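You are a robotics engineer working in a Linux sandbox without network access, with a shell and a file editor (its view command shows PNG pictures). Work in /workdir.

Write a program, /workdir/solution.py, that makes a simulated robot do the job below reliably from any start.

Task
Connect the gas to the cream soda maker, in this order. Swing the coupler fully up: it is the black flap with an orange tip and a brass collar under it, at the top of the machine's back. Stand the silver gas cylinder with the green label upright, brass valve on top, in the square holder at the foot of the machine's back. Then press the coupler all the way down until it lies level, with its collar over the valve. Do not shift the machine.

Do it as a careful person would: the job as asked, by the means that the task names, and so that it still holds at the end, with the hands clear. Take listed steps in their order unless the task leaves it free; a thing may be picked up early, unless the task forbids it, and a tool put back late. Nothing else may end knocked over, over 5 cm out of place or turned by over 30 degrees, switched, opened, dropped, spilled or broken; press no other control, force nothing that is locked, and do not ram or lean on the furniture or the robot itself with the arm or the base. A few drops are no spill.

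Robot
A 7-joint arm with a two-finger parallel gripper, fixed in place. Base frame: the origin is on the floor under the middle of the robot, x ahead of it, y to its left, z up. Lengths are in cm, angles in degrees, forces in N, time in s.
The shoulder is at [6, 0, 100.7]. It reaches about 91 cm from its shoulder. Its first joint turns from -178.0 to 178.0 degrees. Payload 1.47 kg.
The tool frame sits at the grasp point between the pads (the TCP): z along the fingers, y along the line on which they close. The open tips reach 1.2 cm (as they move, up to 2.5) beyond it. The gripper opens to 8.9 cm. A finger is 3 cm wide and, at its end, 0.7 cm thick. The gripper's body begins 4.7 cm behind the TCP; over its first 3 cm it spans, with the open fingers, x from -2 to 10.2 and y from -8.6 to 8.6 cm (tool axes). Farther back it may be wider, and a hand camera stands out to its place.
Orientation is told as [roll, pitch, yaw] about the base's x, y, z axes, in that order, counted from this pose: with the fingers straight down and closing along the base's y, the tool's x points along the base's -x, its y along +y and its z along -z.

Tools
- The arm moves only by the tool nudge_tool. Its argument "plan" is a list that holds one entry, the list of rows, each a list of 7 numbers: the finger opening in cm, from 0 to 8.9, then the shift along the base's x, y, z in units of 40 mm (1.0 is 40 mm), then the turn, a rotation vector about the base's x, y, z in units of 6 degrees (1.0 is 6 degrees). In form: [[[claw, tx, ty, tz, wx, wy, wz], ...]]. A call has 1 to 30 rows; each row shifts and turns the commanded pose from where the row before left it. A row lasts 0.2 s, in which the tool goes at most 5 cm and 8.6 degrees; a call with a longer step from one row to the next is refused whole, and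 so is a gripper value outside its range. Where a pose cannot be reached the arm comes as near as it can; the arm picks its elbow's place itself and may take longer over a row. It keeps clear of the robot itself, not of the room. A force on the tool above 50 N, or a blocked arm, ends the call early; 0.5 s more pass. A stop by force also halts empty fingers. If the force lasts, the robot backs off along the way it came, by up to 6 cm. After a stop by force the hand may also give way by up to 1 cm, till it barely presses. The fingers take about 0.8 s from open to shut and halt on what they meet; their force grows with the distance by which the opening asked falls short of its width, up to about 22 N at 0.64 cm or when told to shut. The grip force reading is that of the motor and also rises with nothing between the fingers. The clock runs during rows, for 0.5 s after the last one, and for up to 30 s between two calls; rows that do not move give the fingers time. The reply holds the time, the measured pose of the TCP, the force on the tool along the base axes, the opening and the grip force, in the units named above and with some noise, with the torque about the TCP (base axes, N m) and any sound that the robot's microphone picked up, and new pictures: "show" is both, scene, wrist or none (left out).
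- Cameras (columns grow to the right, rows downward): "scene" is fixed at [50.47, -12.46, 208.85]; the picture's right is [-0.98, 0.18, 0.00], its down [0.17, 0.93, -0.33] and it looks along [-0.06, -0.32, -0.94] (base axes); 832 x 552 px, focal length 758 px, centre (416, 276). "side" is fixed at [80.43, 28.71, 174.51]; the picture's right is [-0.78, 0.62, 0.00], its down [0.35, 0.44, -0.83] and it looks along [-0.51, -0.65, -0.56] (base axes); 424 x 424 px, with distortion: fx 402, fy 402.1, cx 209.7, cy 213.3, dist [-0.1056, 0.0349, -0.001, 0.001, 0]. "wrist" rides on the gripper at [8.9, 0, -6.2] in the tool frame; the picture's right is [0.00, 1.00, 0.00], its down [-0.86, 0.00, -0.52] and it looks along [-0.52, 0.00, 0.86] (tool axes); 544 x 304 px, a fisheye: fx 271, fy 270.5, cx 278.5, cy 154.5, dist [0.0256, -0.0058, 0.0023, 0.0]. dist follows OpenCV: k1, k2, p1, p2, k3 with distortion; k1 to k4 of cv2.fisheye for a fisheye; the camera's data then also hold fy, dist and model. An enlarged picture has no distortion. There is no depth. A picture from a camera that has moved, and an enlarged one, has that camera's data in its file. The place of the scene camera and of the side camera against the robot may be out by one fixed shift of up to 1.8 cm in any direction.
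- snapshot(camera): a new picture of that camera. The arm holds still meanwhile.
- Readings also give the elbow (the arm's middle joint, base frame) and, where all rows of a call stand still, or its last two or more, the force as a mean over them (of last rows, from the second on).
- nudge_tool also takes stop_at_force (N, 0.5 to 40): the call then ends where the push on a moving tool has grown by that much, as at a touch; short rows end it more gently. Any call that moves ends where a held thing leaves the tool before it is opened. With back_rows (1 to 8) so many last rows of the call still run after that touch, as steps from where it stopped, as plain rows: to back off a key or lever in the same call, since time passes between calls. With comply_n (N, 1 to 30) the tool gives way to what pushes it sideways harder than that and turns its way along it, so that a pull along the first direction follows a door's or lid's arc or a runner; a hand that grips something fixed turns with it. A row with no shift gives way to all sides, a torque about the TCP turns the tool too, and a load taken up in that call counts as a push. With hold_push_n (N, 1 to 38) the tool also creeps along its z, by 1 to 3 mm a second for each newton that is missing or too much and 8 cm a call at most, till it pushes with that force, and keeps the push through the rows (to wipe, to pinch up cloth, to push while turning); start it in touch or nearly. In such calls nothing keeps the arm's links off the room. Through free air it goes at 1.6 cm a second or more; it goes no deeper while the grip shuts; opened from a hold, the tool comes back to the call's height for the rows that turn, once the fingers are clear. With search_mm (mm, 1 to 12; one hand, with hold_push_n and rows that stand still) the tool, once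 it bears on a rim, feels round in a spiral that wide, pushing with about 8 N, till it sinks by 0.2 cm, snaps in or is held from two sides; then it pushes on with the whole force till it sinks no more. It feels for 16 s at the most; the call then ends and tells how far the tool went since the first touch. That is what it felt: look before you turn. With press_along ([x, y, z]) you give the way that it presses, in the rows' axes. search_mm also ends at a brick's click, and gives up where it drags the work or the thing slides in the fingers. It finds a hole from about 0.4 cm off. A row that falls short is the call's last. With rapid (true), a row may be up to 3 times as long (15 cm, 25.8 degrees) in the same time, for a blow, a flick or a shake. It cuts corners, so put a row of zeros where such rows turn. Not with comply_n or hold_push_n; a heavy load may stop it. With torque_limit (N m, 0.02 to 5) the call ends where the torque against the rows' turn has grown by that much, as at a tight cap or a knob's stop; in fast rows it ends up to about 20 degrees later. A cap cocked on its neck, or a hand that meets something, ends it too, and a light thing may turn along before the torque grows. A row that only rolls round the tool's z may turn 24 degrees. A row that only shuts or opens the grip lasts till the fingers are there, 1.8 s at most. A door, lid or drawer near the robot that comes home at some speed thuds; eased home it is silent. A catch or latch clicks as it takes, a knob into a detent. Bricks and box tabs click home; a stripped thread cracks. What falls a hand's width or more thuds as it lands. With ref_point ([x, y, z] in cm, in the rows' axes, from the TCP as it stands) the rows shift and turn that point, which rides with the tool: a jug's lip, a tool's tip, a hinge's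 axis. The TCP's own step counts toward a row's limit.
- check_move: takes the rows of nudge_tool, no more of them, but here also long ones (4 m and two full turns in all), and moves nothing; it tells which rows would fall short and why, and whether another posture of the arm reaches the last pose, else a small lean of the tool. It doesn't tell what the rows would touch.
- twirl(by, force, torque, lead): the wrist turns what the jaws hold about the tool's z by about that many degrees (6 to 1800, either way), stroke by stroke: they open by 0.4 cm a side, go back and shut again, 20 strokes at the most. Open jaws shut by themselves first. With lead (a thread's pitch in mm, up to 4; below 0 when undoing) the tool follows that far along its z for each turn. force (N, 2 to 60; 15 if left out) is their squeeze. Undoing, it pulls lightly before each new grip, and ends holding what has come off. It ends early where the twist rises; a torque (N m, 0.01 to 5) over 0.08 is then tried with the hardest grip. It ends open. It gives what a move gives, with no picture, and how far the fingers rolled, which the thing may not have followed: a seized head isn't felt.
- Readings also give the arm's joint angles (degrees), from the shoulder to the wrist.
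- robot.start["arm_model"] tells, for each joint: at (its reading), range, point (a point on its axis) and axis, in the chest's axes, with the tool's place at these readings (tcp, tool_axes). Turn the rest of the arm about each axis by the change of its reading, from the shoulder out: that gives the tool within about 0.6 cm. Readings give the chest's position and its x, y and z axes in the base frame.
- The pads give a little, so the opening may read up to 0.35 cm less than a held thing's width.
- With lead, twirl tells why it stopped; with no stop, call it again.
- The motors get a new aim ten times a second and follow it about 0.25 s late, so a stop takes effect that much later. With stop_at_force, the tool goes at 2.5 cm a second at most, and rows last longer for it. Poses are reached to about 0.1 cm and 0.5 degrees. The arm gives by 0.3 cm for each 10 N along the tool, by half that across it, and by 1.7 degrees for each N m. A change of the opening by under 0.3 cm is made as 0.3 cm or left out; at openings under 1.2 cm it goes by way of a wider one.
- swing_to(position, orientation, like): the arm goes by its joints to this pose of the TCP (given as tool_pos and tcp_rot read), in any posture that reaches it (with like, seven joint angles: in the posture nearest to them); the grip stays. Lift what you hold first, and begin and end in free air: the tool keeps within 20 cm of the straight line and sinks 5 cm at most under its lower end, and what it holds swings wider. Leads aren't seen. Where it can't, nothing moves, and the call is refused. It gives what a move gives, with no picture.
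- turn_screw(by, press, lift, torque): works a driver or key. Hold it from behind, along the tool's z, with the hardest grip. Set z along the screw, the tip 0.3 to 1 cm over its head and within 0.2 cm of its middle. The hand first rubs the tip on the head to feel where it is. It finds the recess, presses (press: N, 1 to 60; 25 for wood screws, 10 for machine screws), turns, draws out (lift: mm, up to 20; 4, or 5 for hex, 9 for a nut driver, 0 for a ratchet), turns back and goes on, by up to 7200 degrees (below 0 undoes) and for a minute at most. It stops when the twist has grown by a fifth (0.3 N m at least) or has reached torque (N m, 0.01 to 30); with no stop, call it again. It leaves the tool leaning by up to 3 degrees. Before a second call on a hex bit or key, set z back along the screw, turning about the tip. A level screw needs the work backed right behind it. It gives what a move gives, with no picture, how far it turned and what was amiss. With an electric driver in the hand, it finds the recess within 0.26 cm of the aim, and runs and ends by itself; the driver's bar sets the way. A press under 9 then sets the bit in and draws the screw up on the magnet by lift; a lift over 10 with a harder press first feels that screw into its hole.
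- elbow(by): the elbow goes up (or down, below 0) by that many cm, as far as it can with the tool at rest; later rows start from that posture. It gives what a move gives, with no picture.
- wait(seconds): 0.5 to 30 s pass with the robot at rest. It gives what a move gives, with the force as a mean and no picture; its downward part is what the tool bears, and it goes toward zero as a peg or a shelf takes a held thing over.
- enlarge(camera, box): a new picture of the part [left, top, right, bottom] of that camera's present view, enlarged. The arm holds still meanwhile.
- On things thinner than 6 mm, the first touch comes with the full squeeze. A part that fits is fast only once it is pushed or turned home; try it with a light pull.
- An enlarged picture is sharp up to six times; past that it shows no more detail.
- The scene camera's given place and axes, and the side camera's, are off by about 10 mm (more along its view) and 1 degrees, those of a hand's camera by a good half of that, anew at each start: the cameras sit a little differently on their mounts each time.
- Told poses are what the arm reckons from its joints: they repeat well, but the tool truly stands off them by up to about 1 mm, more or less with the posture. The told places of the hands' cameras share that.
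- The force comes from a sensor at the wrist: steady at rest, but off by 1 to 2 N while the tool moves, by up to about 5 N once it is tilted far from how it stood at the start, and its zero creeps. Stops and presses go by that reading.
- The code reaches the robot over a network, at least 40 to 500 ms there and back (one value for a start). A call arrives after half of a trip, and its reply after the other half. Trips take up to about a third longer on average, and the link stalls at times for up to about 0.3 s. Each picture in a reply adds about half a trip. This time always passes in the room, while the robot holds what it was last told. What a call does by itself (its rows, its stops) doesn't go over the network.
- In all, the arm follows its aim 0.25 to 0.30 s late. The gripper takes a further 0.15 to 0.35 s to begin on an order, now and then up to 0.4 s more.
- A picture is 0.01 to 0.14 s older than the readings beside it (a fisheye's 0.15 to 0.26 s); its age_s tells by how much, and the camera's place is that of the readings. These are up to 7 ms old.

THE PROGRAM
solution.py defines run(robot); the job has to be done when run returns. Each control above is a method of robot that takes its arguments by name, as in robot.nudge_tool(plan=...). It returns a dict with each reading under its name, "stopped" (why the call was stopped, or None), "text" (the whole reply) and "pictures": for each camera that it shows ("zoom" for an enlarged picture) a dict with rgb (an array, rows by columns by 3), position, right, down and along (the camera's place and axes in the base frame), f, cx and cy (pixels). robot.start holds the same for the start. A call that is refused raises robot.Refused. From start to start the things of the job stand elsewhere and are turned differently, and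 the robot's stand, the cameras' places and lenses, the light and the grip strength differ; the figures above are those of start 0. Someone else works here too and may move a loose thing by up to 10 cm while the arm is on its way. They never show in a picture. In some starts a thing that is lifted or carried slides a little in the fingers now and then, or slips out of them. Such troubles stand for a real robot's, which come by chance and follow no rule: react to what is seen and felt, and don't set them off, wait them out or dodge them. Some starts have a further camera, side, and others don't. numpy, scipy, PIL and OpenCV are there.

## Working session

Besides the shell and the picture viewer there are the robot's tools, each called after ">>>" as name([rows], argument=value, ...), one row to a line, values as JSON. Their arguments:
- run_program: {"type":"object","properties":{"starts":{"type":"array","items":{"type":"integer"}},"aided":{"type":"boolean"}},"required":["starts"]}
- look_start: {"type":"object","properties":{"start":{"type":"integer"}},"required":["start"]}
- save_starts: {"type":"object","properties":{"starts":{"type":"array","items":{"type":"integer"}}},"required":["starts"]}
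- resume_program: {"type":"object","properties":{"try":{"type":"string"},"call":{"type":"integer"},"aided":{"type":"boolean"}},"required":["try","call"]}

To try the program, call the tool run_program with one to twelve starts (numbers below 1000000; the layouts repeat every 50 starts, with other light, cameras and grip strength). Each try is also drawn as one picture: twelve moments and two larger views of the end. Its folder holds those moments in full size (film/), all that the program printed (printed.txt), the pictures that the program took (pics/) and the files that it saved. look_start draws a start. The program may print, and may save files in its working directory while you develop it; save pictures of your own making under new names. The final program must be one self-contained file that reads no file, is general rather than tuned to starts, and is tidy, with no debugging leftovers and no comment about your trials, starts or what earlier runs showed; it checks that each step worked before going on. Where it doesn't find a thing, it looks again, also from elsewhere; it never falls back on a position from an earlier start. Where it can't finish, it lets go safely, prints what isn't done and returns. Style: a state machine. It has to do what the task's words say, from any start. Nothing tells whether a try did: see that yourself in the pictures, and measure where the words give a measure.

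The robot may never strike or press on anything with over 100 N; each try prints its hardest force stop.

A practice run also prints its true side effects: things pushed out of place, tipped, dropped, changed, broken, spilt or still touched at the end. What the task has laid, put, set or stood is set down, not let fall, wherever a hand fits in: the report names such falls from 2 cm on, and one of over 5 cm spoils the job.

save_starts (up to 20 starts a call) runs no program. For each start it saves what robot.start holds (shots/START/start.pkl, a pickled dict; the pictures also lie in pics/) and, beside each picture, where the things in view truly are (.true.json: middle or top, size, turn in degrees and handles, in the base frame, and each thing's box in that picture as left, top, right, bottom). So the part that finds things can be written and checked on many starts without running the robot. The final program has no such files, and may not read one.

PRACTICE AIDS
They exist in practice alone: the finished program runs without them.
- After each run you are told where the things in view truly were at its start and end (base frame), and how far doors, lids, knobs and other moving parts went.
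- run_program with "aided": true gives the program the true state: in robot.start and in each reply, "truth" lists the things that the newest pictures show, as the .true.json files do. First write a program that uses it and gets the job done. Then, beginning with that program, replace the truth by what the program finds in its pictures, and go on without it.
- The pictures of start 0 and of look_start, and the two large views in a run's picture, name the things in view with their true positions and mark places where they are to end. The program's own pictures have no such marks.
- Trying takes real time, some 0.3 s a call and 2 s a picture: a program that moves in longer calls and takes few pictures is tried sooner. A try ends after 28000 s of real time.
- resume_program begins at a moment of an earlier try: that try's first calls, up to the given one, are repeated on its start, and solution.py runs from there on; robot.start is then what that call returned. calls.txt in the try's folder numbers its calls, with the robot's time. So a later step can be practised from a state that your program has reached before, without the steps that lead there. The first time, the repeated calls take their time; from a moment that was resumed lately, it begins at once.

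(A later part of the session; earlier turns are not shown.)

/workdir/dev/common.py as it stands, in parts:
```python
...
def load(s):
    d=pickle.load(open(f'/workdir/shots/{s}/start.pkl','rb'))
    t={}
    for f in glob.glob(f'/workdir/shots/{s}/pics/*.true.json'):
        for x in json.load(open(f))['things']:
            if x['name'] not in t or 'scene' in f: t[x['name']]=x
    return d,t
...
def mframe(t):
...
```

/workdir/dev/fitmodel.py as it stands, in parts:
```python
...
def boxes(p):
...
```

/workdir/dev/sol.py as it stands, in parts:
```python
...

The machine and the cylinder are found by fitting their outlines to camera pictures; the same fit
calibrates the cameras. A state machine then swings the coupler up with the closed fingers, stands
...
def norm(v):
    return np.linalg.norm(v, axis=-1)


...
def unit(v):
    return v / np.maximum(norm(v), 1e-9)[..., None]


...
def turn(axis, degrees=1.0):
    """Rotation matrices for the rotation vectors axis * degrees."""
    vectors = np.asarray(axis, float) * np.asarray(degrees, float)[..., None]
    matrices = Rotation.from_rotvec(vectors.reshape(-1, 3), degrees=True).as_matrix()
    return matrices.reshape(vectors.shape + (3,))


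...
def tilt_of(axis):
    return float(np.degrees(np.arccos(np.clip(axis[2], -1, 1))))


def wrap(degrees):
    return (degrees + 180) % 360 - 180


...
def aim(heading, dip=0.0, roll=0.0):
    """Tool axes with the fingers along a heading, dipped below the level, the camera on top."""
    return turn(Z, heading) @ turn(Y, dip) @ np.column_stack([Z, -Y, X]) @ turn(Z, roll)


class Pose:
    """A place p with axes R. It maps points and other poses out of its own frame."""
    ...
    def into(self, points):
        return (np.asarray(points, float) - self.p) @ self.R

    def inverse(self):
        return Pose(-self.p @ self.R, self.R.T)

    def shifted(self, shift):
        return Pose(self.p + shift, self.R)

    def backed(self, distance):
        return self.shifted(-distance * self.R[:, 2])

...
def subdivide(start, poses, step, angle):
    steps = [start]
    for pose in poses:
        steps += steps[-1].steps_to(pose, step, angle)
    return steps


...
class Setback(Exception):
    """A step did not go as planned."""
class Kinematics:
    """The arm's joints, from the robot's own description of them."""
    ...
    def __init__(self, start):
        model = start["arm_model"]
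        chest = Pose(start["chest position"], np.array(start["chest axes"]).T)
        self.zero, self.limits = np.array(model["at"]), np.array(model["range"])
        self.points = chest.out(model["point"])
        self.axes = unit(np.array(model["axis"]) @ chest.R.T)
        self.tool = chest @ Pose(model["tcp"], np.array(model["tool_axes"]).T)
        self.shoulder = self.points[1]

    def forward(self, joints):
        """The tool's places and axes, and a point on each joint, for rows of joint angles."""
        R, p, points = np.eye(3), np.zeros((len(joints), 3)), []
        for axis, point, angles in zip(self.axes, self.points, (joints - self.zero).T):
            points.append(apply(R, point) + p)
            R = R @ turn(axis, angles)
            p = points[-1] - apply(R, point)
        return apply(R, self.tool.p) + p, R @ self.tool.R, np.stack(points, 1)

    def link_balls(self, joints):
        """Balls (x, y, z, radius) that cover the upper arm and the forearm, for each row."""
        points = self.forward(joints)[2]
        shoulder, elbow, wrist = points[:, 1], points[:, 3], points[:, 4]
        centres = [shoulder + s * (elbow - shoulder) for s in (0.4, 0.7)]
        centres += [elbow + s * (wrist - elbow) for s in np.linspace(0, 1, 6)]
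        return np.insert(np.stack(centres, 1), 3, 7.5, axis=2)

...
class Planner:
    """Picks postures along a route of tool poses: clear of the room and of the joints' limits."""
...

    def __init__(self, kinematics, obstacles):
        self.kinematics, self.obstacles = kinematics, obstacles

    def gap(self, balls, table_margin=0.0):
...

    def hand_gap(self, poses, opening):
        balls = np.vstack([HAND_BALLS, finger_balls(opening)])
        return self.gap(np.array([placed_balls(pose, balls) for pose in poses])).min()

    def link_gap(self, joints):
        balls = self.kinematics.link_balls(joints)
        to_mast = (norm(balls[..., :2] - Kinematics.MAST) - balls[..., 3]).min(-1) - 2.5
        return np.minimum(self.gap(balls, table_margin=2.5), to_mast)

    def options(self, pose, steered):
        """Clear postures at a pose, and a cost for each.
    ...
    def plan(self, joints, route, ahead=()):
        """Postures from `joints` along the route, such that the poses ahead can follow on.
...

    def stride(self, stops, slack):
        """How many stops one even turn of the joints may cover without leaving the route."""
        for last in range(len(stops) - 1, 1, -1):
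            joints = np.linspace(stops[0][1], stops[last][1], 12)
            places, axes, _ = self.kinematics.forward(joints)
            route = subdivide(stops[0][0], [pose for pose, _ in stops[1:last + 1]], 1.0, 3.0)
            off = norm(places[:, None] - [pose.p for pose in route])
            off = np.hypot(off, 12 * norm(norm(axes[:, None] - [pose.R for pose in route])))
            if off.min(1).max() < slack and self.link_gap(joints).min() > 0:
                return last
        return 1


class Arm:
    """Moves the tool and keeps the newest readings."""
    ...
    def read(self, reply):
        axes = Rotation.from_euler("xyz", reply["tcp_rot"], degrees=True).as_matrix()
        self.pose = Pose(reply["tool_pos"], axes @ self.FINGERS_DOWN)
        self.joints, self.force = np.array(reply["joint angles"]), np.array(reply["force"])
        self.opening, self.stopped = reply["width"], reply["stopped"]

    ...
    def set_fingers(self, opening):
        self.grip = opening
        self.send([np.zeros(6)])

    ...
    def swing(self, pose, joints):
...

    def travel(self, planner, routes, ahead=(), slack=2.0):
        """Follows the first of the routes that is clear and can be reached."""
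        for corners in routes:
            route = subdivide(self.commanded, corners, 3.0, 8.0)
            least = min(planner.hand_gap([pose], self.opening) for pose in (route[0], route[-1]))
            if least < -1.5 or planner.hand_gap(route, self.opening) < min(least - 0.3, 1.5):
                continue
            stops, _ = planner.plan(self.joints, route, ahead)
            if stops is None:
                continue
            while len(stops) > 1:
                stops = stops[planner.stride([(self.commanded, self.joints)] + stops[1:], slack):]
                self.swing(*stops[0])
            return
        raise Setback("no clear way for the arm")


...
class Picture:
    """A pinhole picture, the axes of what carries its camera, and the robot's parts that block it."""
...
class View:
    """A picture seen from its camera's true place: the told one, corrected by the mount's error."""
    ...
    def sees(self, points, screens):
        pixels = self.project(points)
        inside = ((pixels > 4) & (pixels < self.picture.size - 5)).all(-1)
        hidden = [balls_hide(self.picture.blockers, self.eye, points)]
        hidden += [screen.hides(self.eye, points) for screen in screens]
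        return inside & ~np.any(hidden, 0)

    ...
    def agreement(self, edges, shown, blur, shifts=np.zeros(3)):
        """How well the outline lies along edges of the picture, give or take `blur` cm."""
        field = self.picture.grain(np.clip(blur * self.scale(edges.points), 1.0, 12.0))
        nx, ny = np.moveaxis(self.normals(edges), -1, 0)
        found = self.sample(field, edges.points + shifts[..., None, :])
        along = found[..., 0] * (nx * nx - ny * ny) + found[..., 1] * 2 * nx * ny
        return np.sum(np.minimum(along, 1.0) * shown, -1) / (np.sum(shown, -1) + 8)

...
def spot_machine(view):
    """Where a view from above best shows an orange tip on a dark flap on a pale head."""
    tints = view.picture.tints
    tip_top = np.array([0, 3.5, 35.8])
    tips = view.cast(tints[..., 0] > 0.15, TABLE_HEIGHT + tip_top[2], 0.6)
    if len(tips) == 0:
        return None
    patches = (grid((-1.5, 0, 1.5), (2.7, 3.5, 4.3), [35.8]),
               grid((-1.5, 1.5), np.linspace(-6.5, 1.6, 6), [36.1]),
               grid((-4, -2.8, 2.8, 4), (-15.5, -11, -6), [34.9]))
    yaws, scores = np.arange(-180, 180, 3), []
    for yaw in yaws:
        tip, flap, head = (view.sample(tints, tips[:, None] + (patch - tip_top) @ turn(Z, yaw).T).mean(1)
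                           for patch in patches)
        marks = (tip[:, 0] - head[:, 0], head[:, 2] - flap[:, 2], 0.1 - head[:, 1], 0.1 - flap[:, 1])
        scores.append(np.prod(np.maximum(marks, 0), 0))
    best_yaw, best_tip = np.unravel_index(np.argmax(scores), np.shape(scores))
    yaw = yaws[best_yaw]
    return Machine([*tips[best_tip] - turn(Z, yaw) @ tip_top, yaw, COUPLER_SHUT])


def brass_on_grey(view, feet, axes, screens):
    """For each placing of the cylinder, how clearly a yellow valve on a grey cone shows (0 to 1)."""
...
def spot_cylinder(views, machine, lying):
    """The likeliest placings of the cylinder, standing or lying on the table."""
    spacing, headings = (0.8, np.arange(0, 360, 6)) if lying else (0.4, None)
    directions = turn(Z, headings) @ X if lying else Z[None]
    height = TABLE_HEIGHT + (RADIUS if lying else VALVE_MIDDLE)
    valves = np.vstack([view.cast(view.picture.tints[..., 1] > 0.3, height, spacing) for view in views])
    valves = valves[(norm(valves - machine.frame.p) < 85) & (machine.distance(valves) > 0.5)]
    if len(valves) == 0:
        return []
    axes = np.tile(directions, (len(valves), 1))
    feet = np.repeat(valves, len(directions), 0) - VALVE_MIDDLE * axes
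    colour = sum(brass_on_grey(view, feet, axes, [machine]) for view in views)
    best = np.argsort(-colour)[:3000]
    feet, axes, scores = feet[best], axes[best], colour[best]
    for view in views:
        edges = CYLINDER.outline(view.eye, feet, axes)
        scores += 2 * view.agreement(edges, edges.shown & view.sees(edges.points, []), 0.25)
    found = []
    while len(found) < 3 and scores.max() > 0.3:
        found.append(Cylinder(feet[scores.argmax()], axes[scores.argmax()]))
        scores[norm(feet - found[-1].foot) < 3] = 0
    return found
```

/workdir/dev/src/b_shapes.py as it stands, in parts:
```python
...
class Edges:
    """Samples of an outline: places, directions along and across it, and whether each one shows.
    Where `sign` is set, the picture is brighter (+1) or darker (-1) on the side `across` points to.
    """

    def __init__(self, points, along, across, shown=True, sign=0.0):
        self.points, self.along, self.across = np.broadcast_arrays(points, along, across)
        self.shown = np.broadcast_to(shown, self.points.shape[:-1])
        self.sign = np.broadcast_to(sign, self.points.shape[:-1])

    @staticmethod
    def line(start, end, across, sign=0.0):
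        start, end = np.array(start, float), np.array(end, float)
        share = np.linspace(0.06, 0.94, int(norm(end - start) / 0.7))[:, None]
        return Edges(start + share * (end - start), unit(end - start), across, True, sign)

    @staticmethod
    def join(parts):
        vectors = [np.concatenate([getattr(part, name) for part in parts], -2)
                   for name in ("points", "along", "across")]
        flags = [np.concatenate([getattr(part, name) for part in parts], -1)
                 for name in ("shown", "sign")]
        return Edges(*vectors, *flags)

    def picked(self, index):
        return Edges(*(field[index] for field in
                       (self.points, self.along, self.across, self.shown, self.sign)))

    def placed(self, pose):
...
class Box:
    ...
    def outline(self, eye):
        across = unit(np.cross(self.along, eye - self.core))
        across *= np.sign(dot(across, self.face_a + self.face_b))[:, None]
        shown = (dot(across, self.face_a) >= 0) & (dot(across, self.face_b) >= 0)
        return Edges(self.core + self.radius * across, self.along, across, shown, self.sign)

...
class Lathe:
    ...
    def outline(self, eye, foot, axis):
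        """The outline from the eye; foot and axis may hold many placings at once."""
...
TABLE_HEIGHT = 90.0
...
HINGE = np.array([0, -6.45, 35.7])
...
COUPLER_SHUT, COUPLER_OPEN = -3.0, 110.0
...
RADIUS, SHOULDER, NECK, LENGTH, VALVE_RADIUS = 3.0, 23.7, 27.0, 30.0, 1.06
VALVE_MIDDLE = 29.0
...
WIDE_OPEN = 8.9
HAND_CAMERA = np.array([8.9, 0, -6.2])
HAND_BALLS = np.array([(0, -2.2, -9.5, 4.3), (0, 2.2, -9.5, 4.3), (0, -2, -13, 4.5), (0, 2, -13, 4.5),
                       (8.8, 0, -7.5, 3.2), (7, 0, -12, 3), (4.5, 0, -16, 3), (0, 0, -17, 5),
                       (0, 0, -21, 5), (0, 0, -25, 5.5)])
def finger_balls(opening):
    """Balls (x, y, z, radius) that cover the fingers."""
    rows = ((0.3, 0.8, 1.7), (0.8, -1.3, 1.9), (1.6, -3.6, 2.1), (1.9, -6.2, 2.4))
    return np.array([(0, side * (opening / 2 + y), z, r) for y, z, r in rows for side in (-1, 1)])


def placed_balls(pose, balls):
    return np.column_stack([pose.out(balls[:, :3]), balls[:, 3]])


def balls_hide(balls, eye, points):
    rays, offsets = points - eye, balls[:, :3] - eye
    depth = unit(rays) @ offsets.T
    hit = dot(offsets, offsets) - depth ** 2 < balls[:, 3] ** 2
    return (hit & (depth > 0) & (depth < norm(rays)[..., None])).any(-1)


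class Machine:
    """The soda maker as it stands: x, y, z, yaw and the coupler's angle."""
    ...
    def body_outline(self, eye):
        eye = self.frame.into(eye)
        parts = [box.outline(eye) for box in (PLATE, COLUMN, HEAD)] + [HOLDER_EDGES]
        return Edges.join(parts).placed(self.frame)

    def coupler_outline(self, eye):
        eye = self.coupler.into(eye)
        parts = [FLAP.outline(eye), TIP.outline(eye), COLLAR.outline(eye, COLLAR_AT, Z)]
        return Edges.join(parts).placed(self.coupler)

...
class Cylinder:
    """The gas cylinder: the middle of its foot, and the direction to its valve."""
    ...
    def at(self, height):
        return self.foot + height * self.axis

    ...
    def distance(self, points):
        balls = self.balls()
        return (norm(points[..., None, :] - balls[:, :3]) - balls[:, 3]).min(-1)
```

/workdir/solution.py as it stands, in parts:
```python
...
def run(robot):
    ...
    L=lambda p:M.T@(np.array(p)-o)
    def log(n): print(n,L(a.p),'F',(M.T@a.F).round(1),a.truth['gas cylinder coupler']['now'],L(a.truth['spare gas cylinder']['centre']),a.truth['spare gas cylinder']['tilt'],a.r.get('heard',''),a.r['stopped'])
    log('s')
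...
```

View /workdir/dev/a.png

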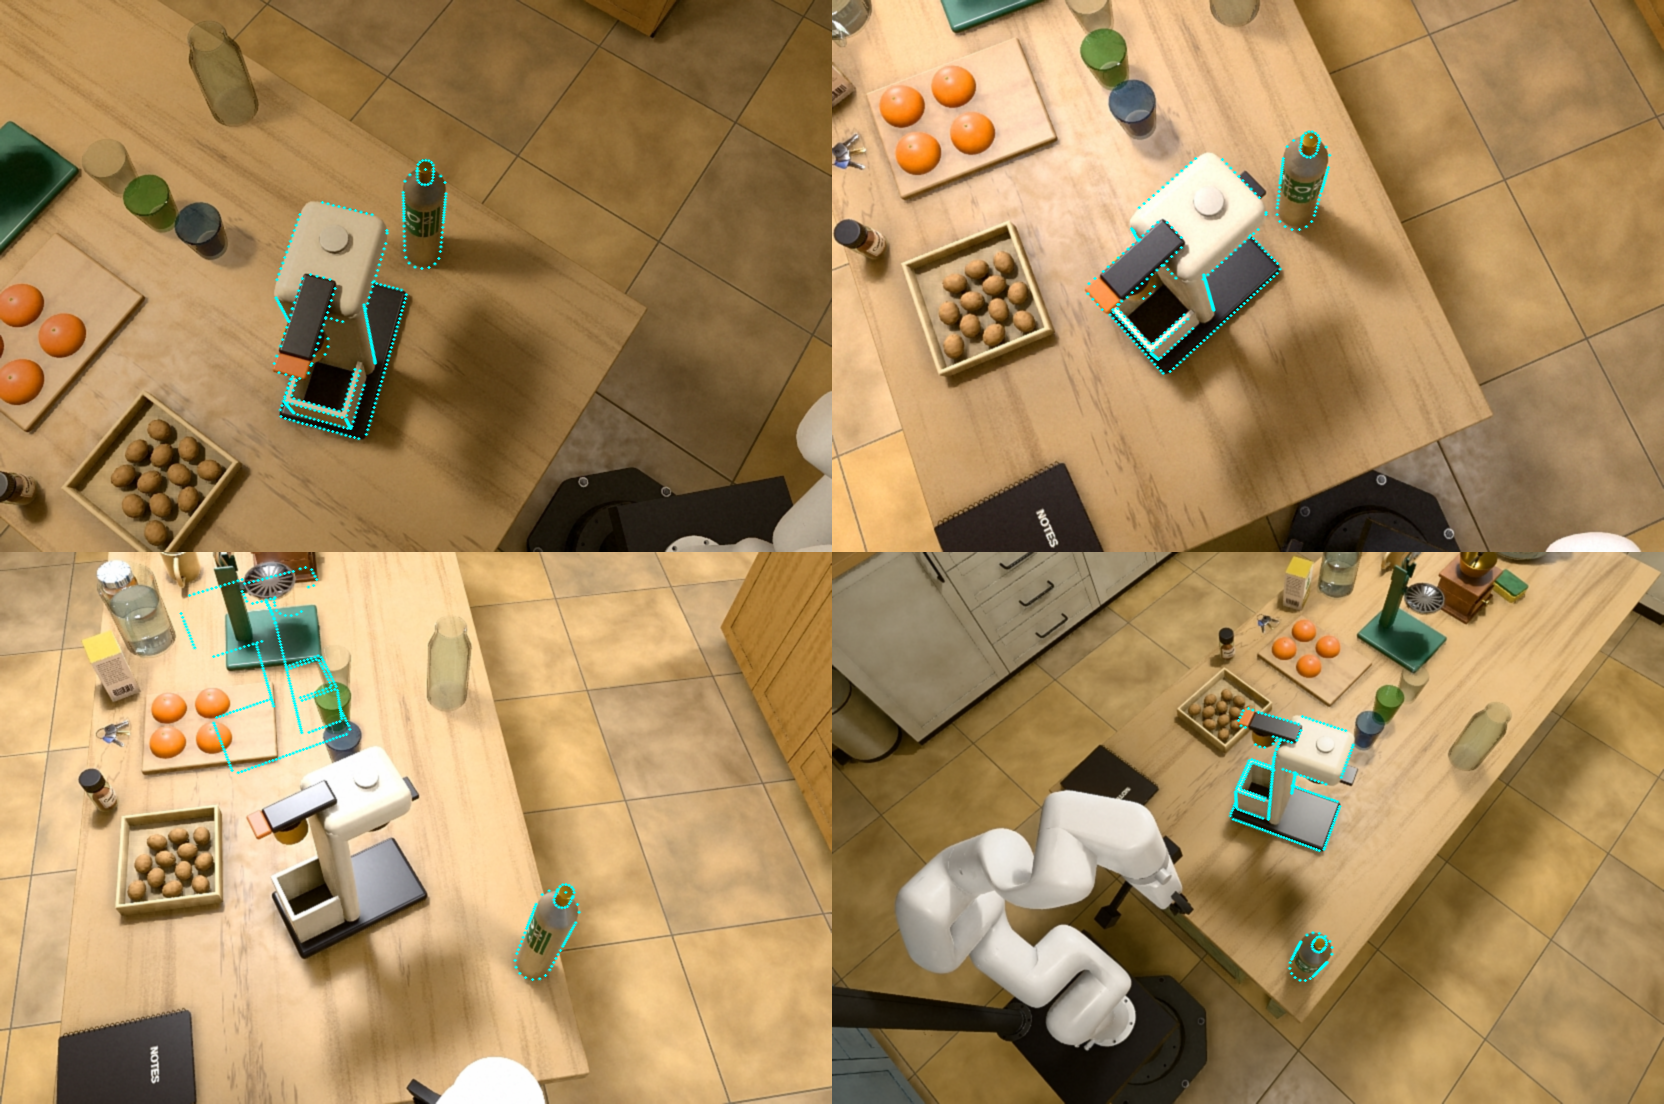

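```bash
cd /workdir/dev; python - <<'E'
p='src/d_vision.py'; s=open(p).read()
s=s.replace('''    """Where a view from above best shows an orange tip on a dark flap on a pale head."""''','''    """The placings at which a view from above best shows an orange tip, dark flap and pale head."""''')
s=s.replace('''    if len(tips) == 0:
        return None
''','''    if len(tips) == 0:
        return []
''')
s=s.replace('''    best_yaw, best_tip = np.unravel_index(np.argmax(scores), np.shape(scores))
    yaw = yaws[best_yaw]
    return Machine([*tips[best_tip] - turn(Z, yaw) @ tip_top, yaw, COUPLER_SHUT])
''','''    scores, found = np.array(scores), []
    while len(found) < 12 and scores.max() > 0:
        row, column = np.unravel_index(scores.argmax(), scores.shape)
        yaw, tip = yaws[row], tips[column]
        found.append(Machine([*tip - turn(Z, yaw) @ tip_top, yaw, COUPLER_SHUT]))
        scores[np.ix_(np.abs(wrap(yaws - yaw)) < 30, norm(tips - tip) < 6)] = 0
    return found
''')
s=s.replace("    height = TABLE_HEIGHT + (RADIUS if lying else VALVE_MIDDLE)","    height = machine.frame.p[2] + (RADIUS if lying else VALVE_MIDDLE)")
s+='''def fit_cylinder(views, screens, guess, pivot, freedoms, reaches, span=0.0):
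    """Fits the cylinder. Each freedom is a likely shift and turn about the pivot, as six numbers."""

    def cylinder(state):
        move = state @ np.array(freedoms)
        return guess.placed(Pose(pivot + move[:3], turn(move[3:])) @ Pose(-pivot))

    def scene(state):
        return [(view, cylinder(state).outline(view.eye), screens) for view in views]

    result = fit(scene, np.zeros(len(freedoms)), np.ones(len(freedoms)), reaches, span)
    return cylinder(result.state), result


def shift(direction):
    return np.r_[direction, 0, 0, 0]


def spin(axis):
    return np.r_[0, 0, 0, axis]


class Eyes:
    """Takes pictures, and knows by how much each camera sits off its told place."""

    HAND_BOX = [110, 0, 450, 304]
    COARSE, FINE = (1.5, 1.2, 1.0, 0.8, 0.6, 0.4, 0.3, 0.3), (0.8, 0.6, 0.4, 0.3, 0.2, 0.15, 0.15)

    def __init__(self, robot, arm):
        self.robot, self.arm = robot, arm
        self.boxes = {camera: [0, 0, *picture["rgb"].shape[1::-1]]
                      for camera, picture in robot.start["pictures"].items()}
        self.boxes["wrist"] = self.HAND_BOX
        self.fixed = [camera for camera in self.boxes if camera != "wrist"]
        self.mounts = {camera: np.zeros(6) for camera in self.boxes}

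    def take(self, camera):
        arm = self.arm
        data = self.robot.enlarge(camera=camera, box=self.boxes[camera])["pictures"]["zoom"]
        blockers = placed_balls(arm.pose, finger_balls(arm.opening))
        if camera == "wrist":
            return Picture(camera, data, arm.pose.R, blockers)
        links = arm.kinematics.link_balls(arm.joints[None])[0]
        return Picture(camera, data, np.eye(3), np.vstack([blockers, placed_balls(arm.pose, HAND_BALLS), links]))

    def look(self, *cameras):
        return [View(self.take(camera), self.mounts[camera]) for camera in cameras or self.boxes]

    def find_machine(self, views):
        """The machine to within the cameras' own error, or None."""
        for view in views:
            for guess in spot_machine(view):
                def scene(state):
                    machine = Machine([*state[:4], COUPLER_SHUT])
                    leaning = View(view.picture, spin(state[4:]))
                    return [(leaning, machine.outline(view.eye), [machine])]

                result = fit(scene, [*guess.state[:4], 0, 0, 0], [3, 3, 1, 8, 1, 1, 1], self.COARSE)
                if result.shares[0] > 0.6:
                    return Machine([*result.state[:2], TABLE_HEIGHT, result.state[3], COUPLER_SHUT])
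        return None

    def calibrate(self, pictures, guess):
        """Fits the machine and every camera's mount together, and gives the machine."""
        cameras = list(self.boxes)

        def scene(state):
            machine, mounts = Machine(state[:5]), dict(zip(cameras, state[5:].reshape(-1, 6)))
            views = [View(picture, mounts[picture.camera]) for picture in pictures]
            return [(view, machine.outline(view.eye), [machine]) for view in views]

        spread = [3, 3, 0.5, 2, 1]
        for camera in cameras:
            spread += [0.7] * 6 if camera == "wrist" else [1.5] * 3 + [1.0] * 3
        result = fit(scene, np.r_[guess.state, np.zeros(6 * len(cameras))], spread, self.FINE, span=4.0)
        close = [share for share, picture in zip(result.shares, pictures) if picture.camera == "wrist"]
        if np.sum(np.array(close) > 0.55) < 3:
            raise Setback("the hand camera's pictures do not agree on the machine")
        self.mounts = dict(zip(cameras, result.state[5:].reshape(-1, 6)))
        return Machine(result.state[:5])

    def track_machine(self, views, machine, others):
        """The machine's place and its coupler's angle in these views."""
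        angles = np.arange(COUPLER_SHUT, COUPLER_OPEN + 1, 2.0)

        def placed(state, angle):
            return Machine([*state[:2], machine.state[2], state[2], angle])

        def body(state):
            trial = placed(state, machine.angle)
            return [(view, trial.body_outline(view.eye), [trial, *others]) for view in views]

        def coupler(state):
            trial = placed(standing.state, state[0])
            return [(view, trial.coupler_outline(view.eye), [trial, *others]) for view in views]

        standing = fit(body, machine.state[[0, 1, 3]], [0.5, 0.5, 1], self.FINE)
        if standing.shares.max() < 0.5:
            standing = fit(body, machine.state[[0, 1, 3]], [5, 5, 8], self.COARSE + self.FINE[3:], span=10.0)
        if standing.shares.max() < 0.5:
            raise Setback("the machine is not where it was")
        scores = np.zeros(len(angles))
        for k, view in enumerate(views):
            trials = [coupler([angle])[k] for angle in angles]
            edges = Edges.stack([edges for _, edges, _ in trials])
            shown = [edges.shown & view.sees(edges.points, screens) for _, edges, screens in trials]
            scores += view.agreement(edges, np.array(shown), 0.15)
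        swung = fit(coupler, [angles[scores.argmax()]], [5], self.FINE[2:])
        if swung.shares.max() < 0.4:
            raise Setback("the coupler does not show")
        return placed(standing.state, swung.state[0])

    def confirm_cylinder(self, views, machine, guess, span=0.0):
        """The cylinder near a guess, resting as the guess does; None if it does not show there."""
        freedoms = [shift(2 * X), shift(2 * Y)] + [spin(8 * Z)] * (tilt_of(guess.axis) > 45)
        found, result = fit_cylinder(views, [machine], guess, guess.at(20), freedoms, self.FINE, span)
        colours = [brass_on_grey(view, found.foot[None], found.axis[None], [machine])[0] for view in views]
        self.note(found, result, colours)
        return found if max(result.shares * np.minimum(np.array(colours) + 0.5, 1)) > 0.55 else None

    def find_cylinder(self, views, machine):
        """The cylinder, standing or lying anywhere near the machine, or None."""
        for lying in (False, True):
            for guess in spot_cylinder(views, machine, lying):
                found = self.confirm_cylinder(views, machine, guess)
                if found:
                    return found
        return None

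    def note(self, *args):
        pass


'''
open(p,'w').write(s)

p='src/b_shapes.py'; s=open(p).read()
s=s.replace('''    def picked(self, index):
        return Edges(*(field[index] for field in
                       (self.points, self.along, self.across, self.shown, self.sign)))
''','''    @staticmethod
    def stack(parts):
        return Edges(*map(np.stack, zip(*(part.fields() for part in parts))))

    def fields(self):
        return self.points, self.along, self.across, self.shown, self.sign

    def picked(self, index):
        return Edges(*(field[index] for field in self.fields()))
''')
s=s.replace('''        return (norm(points[..., None, :] - balls[:, :3]) - balls[:, 3]).min(-1)
''','''        return (norm(points[..., None, :] - balls[:, :3]) - balls[:, 3]).min(-1)

    def hides(self, eye, points):
        return balls_hide(self.balls(), eye, points)
''')
open(p,'w').write(s)

p='src/c_arm.py'; s=open(p).read()
s=s[:s.index("    def travel(self")]+'''    def travel(self, planner, routes, ahead=(), slack=3.0):
        """Follows the first of the routes that is clear and can be reached."""
        for corners in routes:
            route = subdivide(self.commanded, corners, 3.0, 8.0)
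            gaps = planner.hand_gaps(route, self.opening)
            if gaps[-1] < 0 or gaps.min() < min(gaps[0] - 0.3, gaps[-1] - 0.3, 3.0):
                continue
            stops, _ = planner.plan(self.joints, route, ahead)
            if stops is None:
                continue
            while len(stops) > 1:
                rest = [(self.commanded, self.joints)] + stops[1:]
                stops = stops[planner.stride(rest, slack, self.opening):]
                self.swing(*stops[0])
            return
        raise Setback("no clear way for the arm")


'''
s=s.replace('''    def hand_gap(self, poses, opening):
        balls = np.vstack([HAND_BALLS, finger_balls(opening)])
        return self.gap(np.array([placed_balls(pose, balls) for pose in poses])).min()
''','''    def hand_gaps(self, poses, opening):
        balls = np.vstack([HAND_BALLS, finger_balls(opening), self.load])
        return self.gap(np.array([placed_balls(pose, balls) for pose in poses]))
''')
s=s.replace('''    def __init__(self, kinematics, obstacles):
        self.kinematics, self.obstacles = kinematics, obstacles
''','''    def __init__(self, kinematics, obstacles, load=None):
        self.kinematics, self.obstacles = kinematics, obstacles
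        self.load = load.balls() if load else np.zeros((0, 4))
''')
s=s.replace("def stride(self, stops, slack):","def stride(self, stops, slack, opening):")
s=s.replace('''            if off.min(1).max() < slack and self.link_gap(joints).min() > 0:
                return last
''','''            if off.min(1).max() > slack or self.link_gap(joints).min() < 0:
                continue
            gaps = self.hand_gaps(list(map(Pose, places, axes)), opening)
            if gaps.min() > min(gaps[0] - 0.5, gaps[-1] - 0.5, 2.5):
                return last
''')
open(p,'w').write(s)
E
cat > src/e_job.py <<'E'
# ------------------------------------------------------------------------------------------------
# The job, as a state machine
# ------------------------------------------------------------------------------------------------

class State(Enum):
    LOCATE = auto()
    SURVEY = auto()
    RAISE = auto()
    FIND = auto()
    GRASP = auto()
    CARRY = auto()
    SET_DOWN = auto()
    INSPECT = auto()
    PRESS = auto()
    DONE = auto()


def viewpoint(place, target, roll=0.0):
    """The tool pose that puts the hand camera at a place, looking at a target."""
    line = unit(np.subtract(target, place))
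    axes = aim(np.degrees(np.arctan2(line[1], line[0])), -np.degrees(np.arcsin(line[2])), roll) @ turn(Y, 31)
    return Pose(place - axes @ HAND_CAMERA, axes)


def pusher(angle, radius):
    """The pose, in the machine frame, with the shut fingertips at a polar place about the hinge."""
    return Pose(HINGE + turn(X, angle) @ [0.6, radius, 0], aim(-15, 8)).backed(2.5)


GRIP_HEIGHT, GRIP_DIP, GRIP_SHORT = 17.0, 15.0, 0.4


def grip_pose(foot, heading):
    """The pose that holds an upright cylinder from the side."""
    return Pose(foot + GRIP_HEIGHT * Z - GRIP_SHORT * turn(Z, heading) @ X, aim(heading, GRIP_DIP))


class Job:
    def __init__(self, robot):
        self.arm = Arm(robot)
        self.eyes = Eyes(robot, self.arm)
        self.machine = self.cylinder = self.held = None

    def run(self):
        state = State.LOCATE
        while state is not State.DONE:
            state = getattr(self, state.name.lower() + "_")()

    # Helpers

    def planner(self):
        loose = [self.cylinder] if self.cylinder and not self.held else []
        return Planner(self.arm.kinematics, [self.machine, *loose], self.held)

    def ways_to(self, goal):
        """Routes for the empty hand, the most direct first."""
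        start, frame = self.arm.commanded, self.machine.frame
        yield [goal]
        for height in (38, 46, 56):
            first, last = (pose.shifted(max(frame.p[2] + height - pose.p[2], 0) * Z) for pose in (start, goal))
            yield [first, last, goal]
            for aside in (-16, -26):
                out = [pose.shifted(min(aside - frame.into(pose.p)[0], 0) * frame.R[:, 0]) for pose in (first, last)]
                yield [first, *out, last, goal]

    def go_to(self, goal, ahead=()):
        self.arm.travel(self.planner(), self.ways_to(goal), subdivide(goal, ahead, 3.0, 8.0)[1:])

    def watch_machine(self):
        views = self.eyes.look()
        self.machine = self.eyes.track_machine(views, self.machine, [self.cylinder] if self.cylinder else [])
        return views

    def move(self, poses, speed, **limits):
        if not self.arm.line(poses, speed, **limits):
            raise Setback(f"the hand was held up: {self.arm.stopped}")

    # States

    def locate_(self):
        views = self.eyes.look(*self.eyes.fixed)
        self.machine = self.eyes.find_machine(views)
        self.cylinder = self.eyes.find_cylinder(views[:1], self.machine)
        self.pictures = [view.picture for view in views]
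        return State.SURVEY

    def survey_(self):
        arm, frame = self.arm, self.machine.frame
        middle = (0, -5, 21)
        lifted = arm.commanded.shifted(max(frame.p[2] + 43 - arm.commanded.p[2], 0) * Z)
        last = [frame @ viewpoint((-22, 24, 48), middle), frame @ pusher(-19, 11).backed(12)]
        tours = [[frame @ viewpoint((-30, 10, 54), middle, 165 * side),
                  frame @ viewpoint((-29, 10, 50), middle, 85 * side), *last] for side in (-1, 1)]
        planner = self.planner()
        costs = [planner.plan(arm.joints, subdivide(arm.commanded, [lifted, *tour], 3.0, 8.0))[1] for tour in tours]
        print("tour costs", costs)
        tour = tours[np.argmin(costs)]
        self.move([lifted], 12)
        for k, pose in enumerate(tour):
            self.go_to(pose, tour[k + 1:])
            self.pictures.append(self.eyes.take("wrist"))
        self.machine = self.eyes.calibrate(self.pictures, self.machine)
        return State.RAISE

    def raise_(self):
        arm, frame = self.arm, self.machine.frame
        angles = np.arange(self.machine.angle - 16, 99, 6)
        arc = [frame @ pusher(angle, np.interp(angle, (0, 45), (10.8, 11.2))) for angle in (*angles, 99)]
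        arm.set_fingers(0)
        self.go_to(arc[0].backed(12), arc)
        self.move(arc[:1], 5, stop_at_force=6)
        self.move(arc[1:], 4)
        arm.line([frame @ pusher(104, 11.2)], 1, stop_at_force=3)
        self.move([frame @ pusher(96, 11.2), (frame @ pusher(96, 11.2)).backed(14)], 8)
        self.watch_machine()
        return State.FIND

    def find_(self):
        self.arm.set_fingers(WIDE_OPEN)
        self.cylinder = self.eyes.find_cylinder(self.eyes.look(), self.machine)
        return State.GRASP

    def carry_routes(self, foot, heading, place_heading):
        """Low ways round the machine to the holder's side, as poses that hold the cylinder."""
        frame = self.machine.frame
        start, end = frame.into(foot) * [1, 1, 0], np.array([-14, 1.2, 0])
        front, back = np.array([-14, -26.5, 0]), np.array([-14, 12.5, 0])
        for corners in ([], [front], [back], [start * [1, 0, 0] + front * [0, 1, 0], front]):
            places = np.array([start, *corners, end])
            along = np.cumsum(np.r_[0, norm(np.diff(places, axis=0))])
            for share in (along / max(along[-1], 1e-6), 0 * along):
                headings = heading + share * (place_heading - heading)
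                yield [frame @ grip_pose(place + 3 * Z, h)
                       for place, h in [*zip(places, headings), (end, place_heading)]]

    def placing(self, heading):
        frame = self.machine.frame
        return [frame @ grip_pose(np.array(foot), heading)
                for foot in ((-13, 1.2, 15), (0, 1.2, 15), (0, 0, 15), (0, 0, 2))]

    def choose_heading(self):
        frame, foot = self.machine.frame, self.cylinder.foot
        planner, bare = self.planner(), Planner(self.arm.kinematics, [self.machine])
        ranked = []
        for heading in range(-135, 76, 15):
            grip = frame @ grip_pose(frame.into(foot), heading)
            poses = [grip.backed(9).shifted(5 * Z), grip.backed(4), grip]
            gap = bare.hand_gaps(poses, WIDE_OPEN).min()
            if gap > 1.0:
                strain = max(min(planner.options(pose, True)[1], default=np.inf) for pose in poses)
                ranked.append((strain + 0.25 * abs(heading + 50) + 6 * max(5 - gap, 0), heading, poses))
        print("headings", [(h, round(c)) for c, h, _ in ranked if np.isfinite(c)])
        return [(heading, poses) for cost, heading, poses in sorted(ranked) if np.isfinite(cost)]

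    def grasp_(self):
        arm, frame = self.arm, self.machine.frame
        for heading, (standoff, near, grip) in self.choose_heading():
            held = self.cylinder.placed(grip.inverse())
            loaded = Planner(arm.kinematics, [self.machine], held)
            for route in self.carry_routes(self.cylinder.foot, heading, -75):
                gaps = loaded.hand_gaps(subdivide(route[0], route, 3.0, 8.0), 6)
                if gaps.min() > min(gaps[0] - 0.3, 2):
                    break
            else:
                continue
            try:
                self.go_to(standoff, [near, grip, *route, *self.placing(-75)])
                break
            except Setback as setback:
                print(heading, setback)
        self.heading = heading
        for back, up in ((4, 1.5), (0, 0)):
            found = self.eyes.confirm_cylinder(self.eyes.look("wrist"), self.machine, self.cylinder, 1.0)
            if not found:
                return State.FIND
            self.cylinder = found
            grip = frame @ grip_pose(frame.into(found.foot), heading)
            self.move([grip.backed(back).shifted(up * Z)], 5)
        self.eyes.look("wrist")
        arm.set_fingers(0)
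        self.eyes.look()
        self.held = self.cylinder.placed(arm.pose.inverse())
        self.move([grip.shifted(3 * Z)], 5)
        return State.CARRY

    def carry_(self):
        arm = self.arm
        self.eyes.look("wrist")
        placing = self.placing(-75)
        routes = (route + placing[:1] for route in self.carry_routes(self.cylinder.foot, self.heading, -75))
        arm.travel(self.planner(), routes, subdivide(placing[0], placing[1:], 3.0, 8.0)[1:], slack=1.0)
        self.eyes.look()
        self.move(placing[1:3], 8)
        self.eyes.look()
        return State.SET_DOWN

    def set_down_(self):
        arm = self.arm
        arm.line([self.placing(-75)[-1].shifted(-2 * Z)], 2.5, stop_at_force=5)
        self.eyes.look("wrist")
        arm.set_fingers(7.8)
        self.held, self.cylinder = None, Cylinder(self.machine.frame.out(2 * Z))
        self.move([arm.commanded.backed(5), arm.commanded.backed(11).shifted(5 * Z)], 7)
        return State.INSPECT

    def inspect_(self):
        views = self.eyes.look()
        self.eyes.confirm_cylinder(views, self.machine, self.cylinder)
        return State.PRESS

    def press_(self):
        arm, frame = self.arm, self.machine.frame
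        arc = [frame @ pusher(angle, 10.2) for angle in np.linspace(126, 22, 18)]
        arm.set_fingers(0)
        self.go_to(arc[0].backed(12), arc)
        self.watch_machine()
        self.move(arc[:1], 5, stop_at_force=6)
        self.move(arc[1:], 4)
        arm.line([arm.commanded.shifted(-4.5 * Z)], 1.2, stop_at_force=20)
        self.move([arm.commanded.shifted(3 * Z), arm.commanded.shifted(3 * Z).backed(12)], 8)
        self.watch_machine()
        return State.DONE


def run(robot):
    Job(robot).run()
E
cat > dbg.py <<'E'


# ---- development harness ----
import pickle, time, traceback
np.set_printoptions(precision=2, suppress=True, linewidth=200)
LOG = dict(pics=[], truth={}, job=None, state=None)
def _rel(p):
    m = LOG['job'].machine
    return m.frame.into(p) if m else p
class Spy:
    def __init__(s, robot): s.robot = robot; s.start = robot.start; s.Refused = robot.Refused; s.n = 0; s.see(robot.start)
    def see(s, r):
        for x in r.get('truth') or []: LOG['truth'][x['name']] = x
    def __getattr__(s, name):
        def call(**kw):
            r = getattr(s.robot, name)(**kw); s.n += 1; s.see(r)
            if name == 'enlarge':
                a = LOG['job'].arm
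                LOG['pics'].append(dict(camera=kw['camera'], data=r['pictures']['zoom'], p=a.pose.p, R=a.pose.R, joints=a.joints, opening=a.opening, state=LOG['state'], truth=r.get('truth'), n=s.n,
                    mounts=dict(LOG['job'].eyes.mounts), machine=LOG['job'].machine.state if LOG['job'].machine else None))
                c = [x for x in r.get('truth') or [] if x['name'] == 'spare gas cylinder']
                if c: print(f'   #{s.n} pic {len(LOG["pics"])-1}', kw['camera'], 'true cyl', _rel(np.array(c[0]['centre'])), 'tilt', c[0]['tilt'], 'in hand', a.pose.into(c[0]['centre']))
            elif 'tool_pos' in r:
                q = np.array(r['joint angles'])
                extra = f"off-like {np.abs(q-kw['like']).max():.0f}" if 'like' in kw else f"rows {len(kw['plan'][0])}" if 'plan' in kw else ''
                print(f"   #{s.n} {name[:5]} t={r['time_s']:.1f}", _rel(np.array(r['tool_pos'])), q.round().astype(int), 'F', np.array(r['force']).round(1), 'T', np.array(r['torque']), 'w', r['width'], extra, r.get('stopped') or '', r.get('heard') or '')
            return r
        return call
def _wrap_state(name):
    f = getattr(Job, name)
    def g(self):
        LOG['state'] = name; print('==', name); t = time.process_time()
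        r = f(self)
        print('   ->', r, 'machine', self.machine.state if self.machine else None, 'cyl', (self.cylinder.foot, _rel(self.cylinder.foot)) if self.cylinder else None, 'cpu %.1f' % (time.process_time() - t))
        return r
    setattr(Job, name, g)
for _s in State:
    for _n in (_s.name.lower() + '_', _s.name.lower()):
        if hasattr(Job, _n): _wrap_state(_n)
_fit = fit
def fit(scene, *a, **k):
    r = _fit(scene, *a, **k)
    print('      fit', scene.__qualname__.replace('.<locals>', ''), r.state, 'err', r.error[:5], 'shares', r.shares)
    return r
Eyes.note = lambda self, found, result, colours: print('      cyl', found.foot, _rel(found.foot), 'colours', np.array(colours))
def run(robot):
    job = LOG['job'] = Job(Spy(robot))
    try: job.run()
    except Exception: print(traceback.format_exc())
    finally:
        for x in LOG['pics']: x['data'] = {**x['data'], 'rgb': cv2.imencode('.png', x['data']['rgb'])[1]}
        pickle.dump(dict(pics=LOG['pics'], start={k: v for k, v in robot.start.items() if k != 'pictures'}), open('log.pkl', 'wb'))
E
cat > build.sh <<'E'
cd /workdir/dev; cat src/*.py > sol.py; cat sol.py dbg.py > ../solution.py; python -m py_compile ../solution.py
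E
sh build.sh
```

```text
(no output)
```

>>> run_program(starts=[22], aided=true)

```text
start 22: the program ran to its end; ended at 4 s after 3 calls; force stops 0; side effects: none; picture: runs/013_start22/film.png
truly, at the start (base frame, cm): gas cylinder coupler middle [41.1, 42.4, 124.2], turned to -3.0 degrees (shut -3.0, open 110.0); spare gas cylinder middle [39.2, 11.8, 105.0], turned 171.0 degrees; gas cylinder bay top [40.4, 42.7, 92.0], turned 65.0 degrees; soda maker gas button middle [51.6, 37.5, 125.4], slid to -0.0 (shut 0.0, open 0.4); soda maker clamp middle [52.2, 37.2, 117.7], slid to 0.02 (shut 0.0, open 3.8); soda maker middle [46.6, 39.8, 107.5], turned 65.0 degrees
truly, at the end (base frame, cm): gas cylinder coupler middle [41.1, 42.4, 124.2], turned to -3.0 degrees (shut -3.0, open 110.0); spare gas cylinder middle [39.2, 11.8, 105.0], turned 171.0 degrees; gas cylinder bay top [40.4, 42.7, 92.0], turned 65.0 degrees; soda maker gas button middle [51.6, 37.5, 125.4], slid to -0.0 (shut 0.0, open 0.4); soda maker clamp middle [52.2, 37.2, 117.7], slid to 0.02 (shut 0.0, open 3.8)
truly, parts that move: gas cylinder coupler turns from -3 (shut) to 110 (open) degrees: -3 at the start, -3 to -3 on the way, -3 at the end; soda maker gas button slides from 0 (shut) to 4 (open) mm: -0 at the start, -0 to -0 on the way, -0 at the end; soda maker clamp slides from 0 (shut) to 38 (open) mm: 0.2 at the start, 0.2 to 0.2 on the way, 0.2 at the end
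== locate_
   #1 pic 0 scene true cyl [ 39.2  11.8 105. ] tilt 0 in hand [-7.15  6.51 17.87]
   #2 pic 1 side true cyl [ 39.2  11.8 105. ] tilt 0 in hand [-7.15  6.51 17.87]
      fit Eyes.find_machine.scene [42.41 43.41 88.88 65.62  0.79 -0.09  0.01] err [0.24 0.36 0.15 0.99 0.06] shares [0.92]
      fit fit_cylinder.scene [ 0.05 -0.06] err [0.02 0.02] shares [0.71]
      cyl [41.3  11.48 90.  ] [-29.54 -12.17   0.  ] colours [1.]
   -> State.SURVEY machine [42.41 43.41 90.   65.62 -3.  ] cyl (array([41.3 , 11.48, 90.  ]), array([-29.54, -12.17,   0.  ])) cpu 0.9
== survey_
tour costs [inf, inf]
   #3 nudge t=3.5 [-38.94  -6.38  43.03] [  70  -21  -32   66  -15  131 -150] F [-0.1 -0.2 -0.2] T [ 0.04 -0.03  0.  ] w 8.88 rows 5  
Traceback (most recent call last):
  File "solution.py", line 1217, in run
    try: job.run()
         ~~~~~~~^^
  File "solution.py", line 990, in run
    state = getattr(self, state.name.lower() + "_")()
  File "solution.py", line 1202, in g
    r = f(self)
  File "solution.py", line 1043, in survey_
    self.go_to(pose, tour[k + 1:])
    ~~~~~~~~~~^^^^^^^^^^^^^^^^^^^^
  File "solution.py", line 1010, in go_to
    self.arm.travel(self.planner(), self.ways_to(goal), subdivide(goal, ahead, 3.0, 8.0)[1:])
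    ~~~~~~~~~~~~~~~^^^^^^^^^^^^^^^^^^^^^^^^^^^^^^^^^^^^^^^^^^^^^^^^^^^^^^^^^^^^^^^^^^^^^^^^^^
  File "solution.py", line 598, in travel
    raise Setback("no clear way for the arm")
<run_path>.Setback: no clear way for the arm
```

```bash
cd /workdir/dev; wc -l sol.py; cat > k3.py <<'E'
from common import load,mframe
from sol import *
np.set_printoptions(precision=1,suppress=True,linewidth=160)
d,t=load(22); K=Kinematics(d); o,M,yaw=mframe(t); m=Machine([*o,yaw,-3]); frame=m.frame
pl=Planner(K,[m]); s=Pose(d['tool_pos'],Arm.FINGERS_DOWN); middle=(0,-5,21)
print('shoulder',frame.into(K.shoulder))
last = [frame @ viewpoint((-22, 24, 48), middle), frame @ pusher(-19, 11).backed(12)]
for side in(-1,1):
    tour=[frame @ viewpoint((-30, 10, 54), middle, 165 * side),frame @ viewpoint((-29, 10, 50), middle, 85 * side), *last]
    for p in tour: print(frame.into(p.p),p.R[:,2]@frame.R,p.R[:,0]@frame.R)
    route=subdivide(s,[s.shifted([0,0,10]),*tour],3,8)
    print([len(pl.options(p,False)[0]) for p in route])
    print([round(pl.plan(np.array(d['joint angles']),route[:k])[1],0) for k in range(2,len(route),3)])
E
python k3.py
```

```text
1169 sol.py
shoulder [-53.2  13.2  10.7]
[-21.5   4.5  50.1] [ 0.3  0.  -1. ] [-0.7  0.6 -0.2]
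[-24.7   2.8  43.1] [ 0.8  0.1 -0.5] [0.1 0.9 0.4]
[-18.8  19.8  38.5] [ 0.6 -0.8 -0.1] [ 0.1 -0.1  1. ]
[-13.3   7.7  34.1] [ 1.  -0.3 -0.1] [ 0.1 -0.   1. ]
[203, 201, 191, 170, 142, 129, 113, 101, 87, 82, 78, 72, 65, 101, 128, 127, 129, 130, 128, 127, 164, 191, 217, 245, 273, 254, 223, 174, 174, 235, 205, 130, 94, 24, 0, 4, 28, 2, 80, 107, 191, 283]
[np.float64(17.0), np.float64(59.0), np.float64(71.0), np.float64(103.0), np.float64(150.0), np.float64(200.0), np.float64(245.0), np.float64(288.0), np.float64(346.0), np.float64(415.0), np.float64(522.0), inf, inf, inf]
[-20.5   6.5  50.1] [ 0.2 -0.2 -1. ] [-0.9  0.2 -0.2]
[-20.6  10.6  43.1] [ 0.4 -0.8 -0.5] [-0.7 -0.6  0.4]
[-18.8  19.8  38.5] [ 0.6 -0.8 -0.1] [ 0.1 -0.1  1. ]
[-13.3   7.7  34.1] [ 1.  -0.3 -0.1] [ 0.1 -0.   1. ]
[203, 201, 191, 170, 142, 130, 116, 101, 89, 83, 83, 36, 0, 46, 94, 87, 72, 70, 71, 74, 75, 72, 71, 70, 69, 48, 40, 48, 48, 42, 36, 28, 2, 80, 107, 191, 283]
[np.float64(17.0), np.float64(59.0), np.float64(84.0), np.float64(168.0), inf, inf, inf, inf, inf, inf, inf, inf]
```

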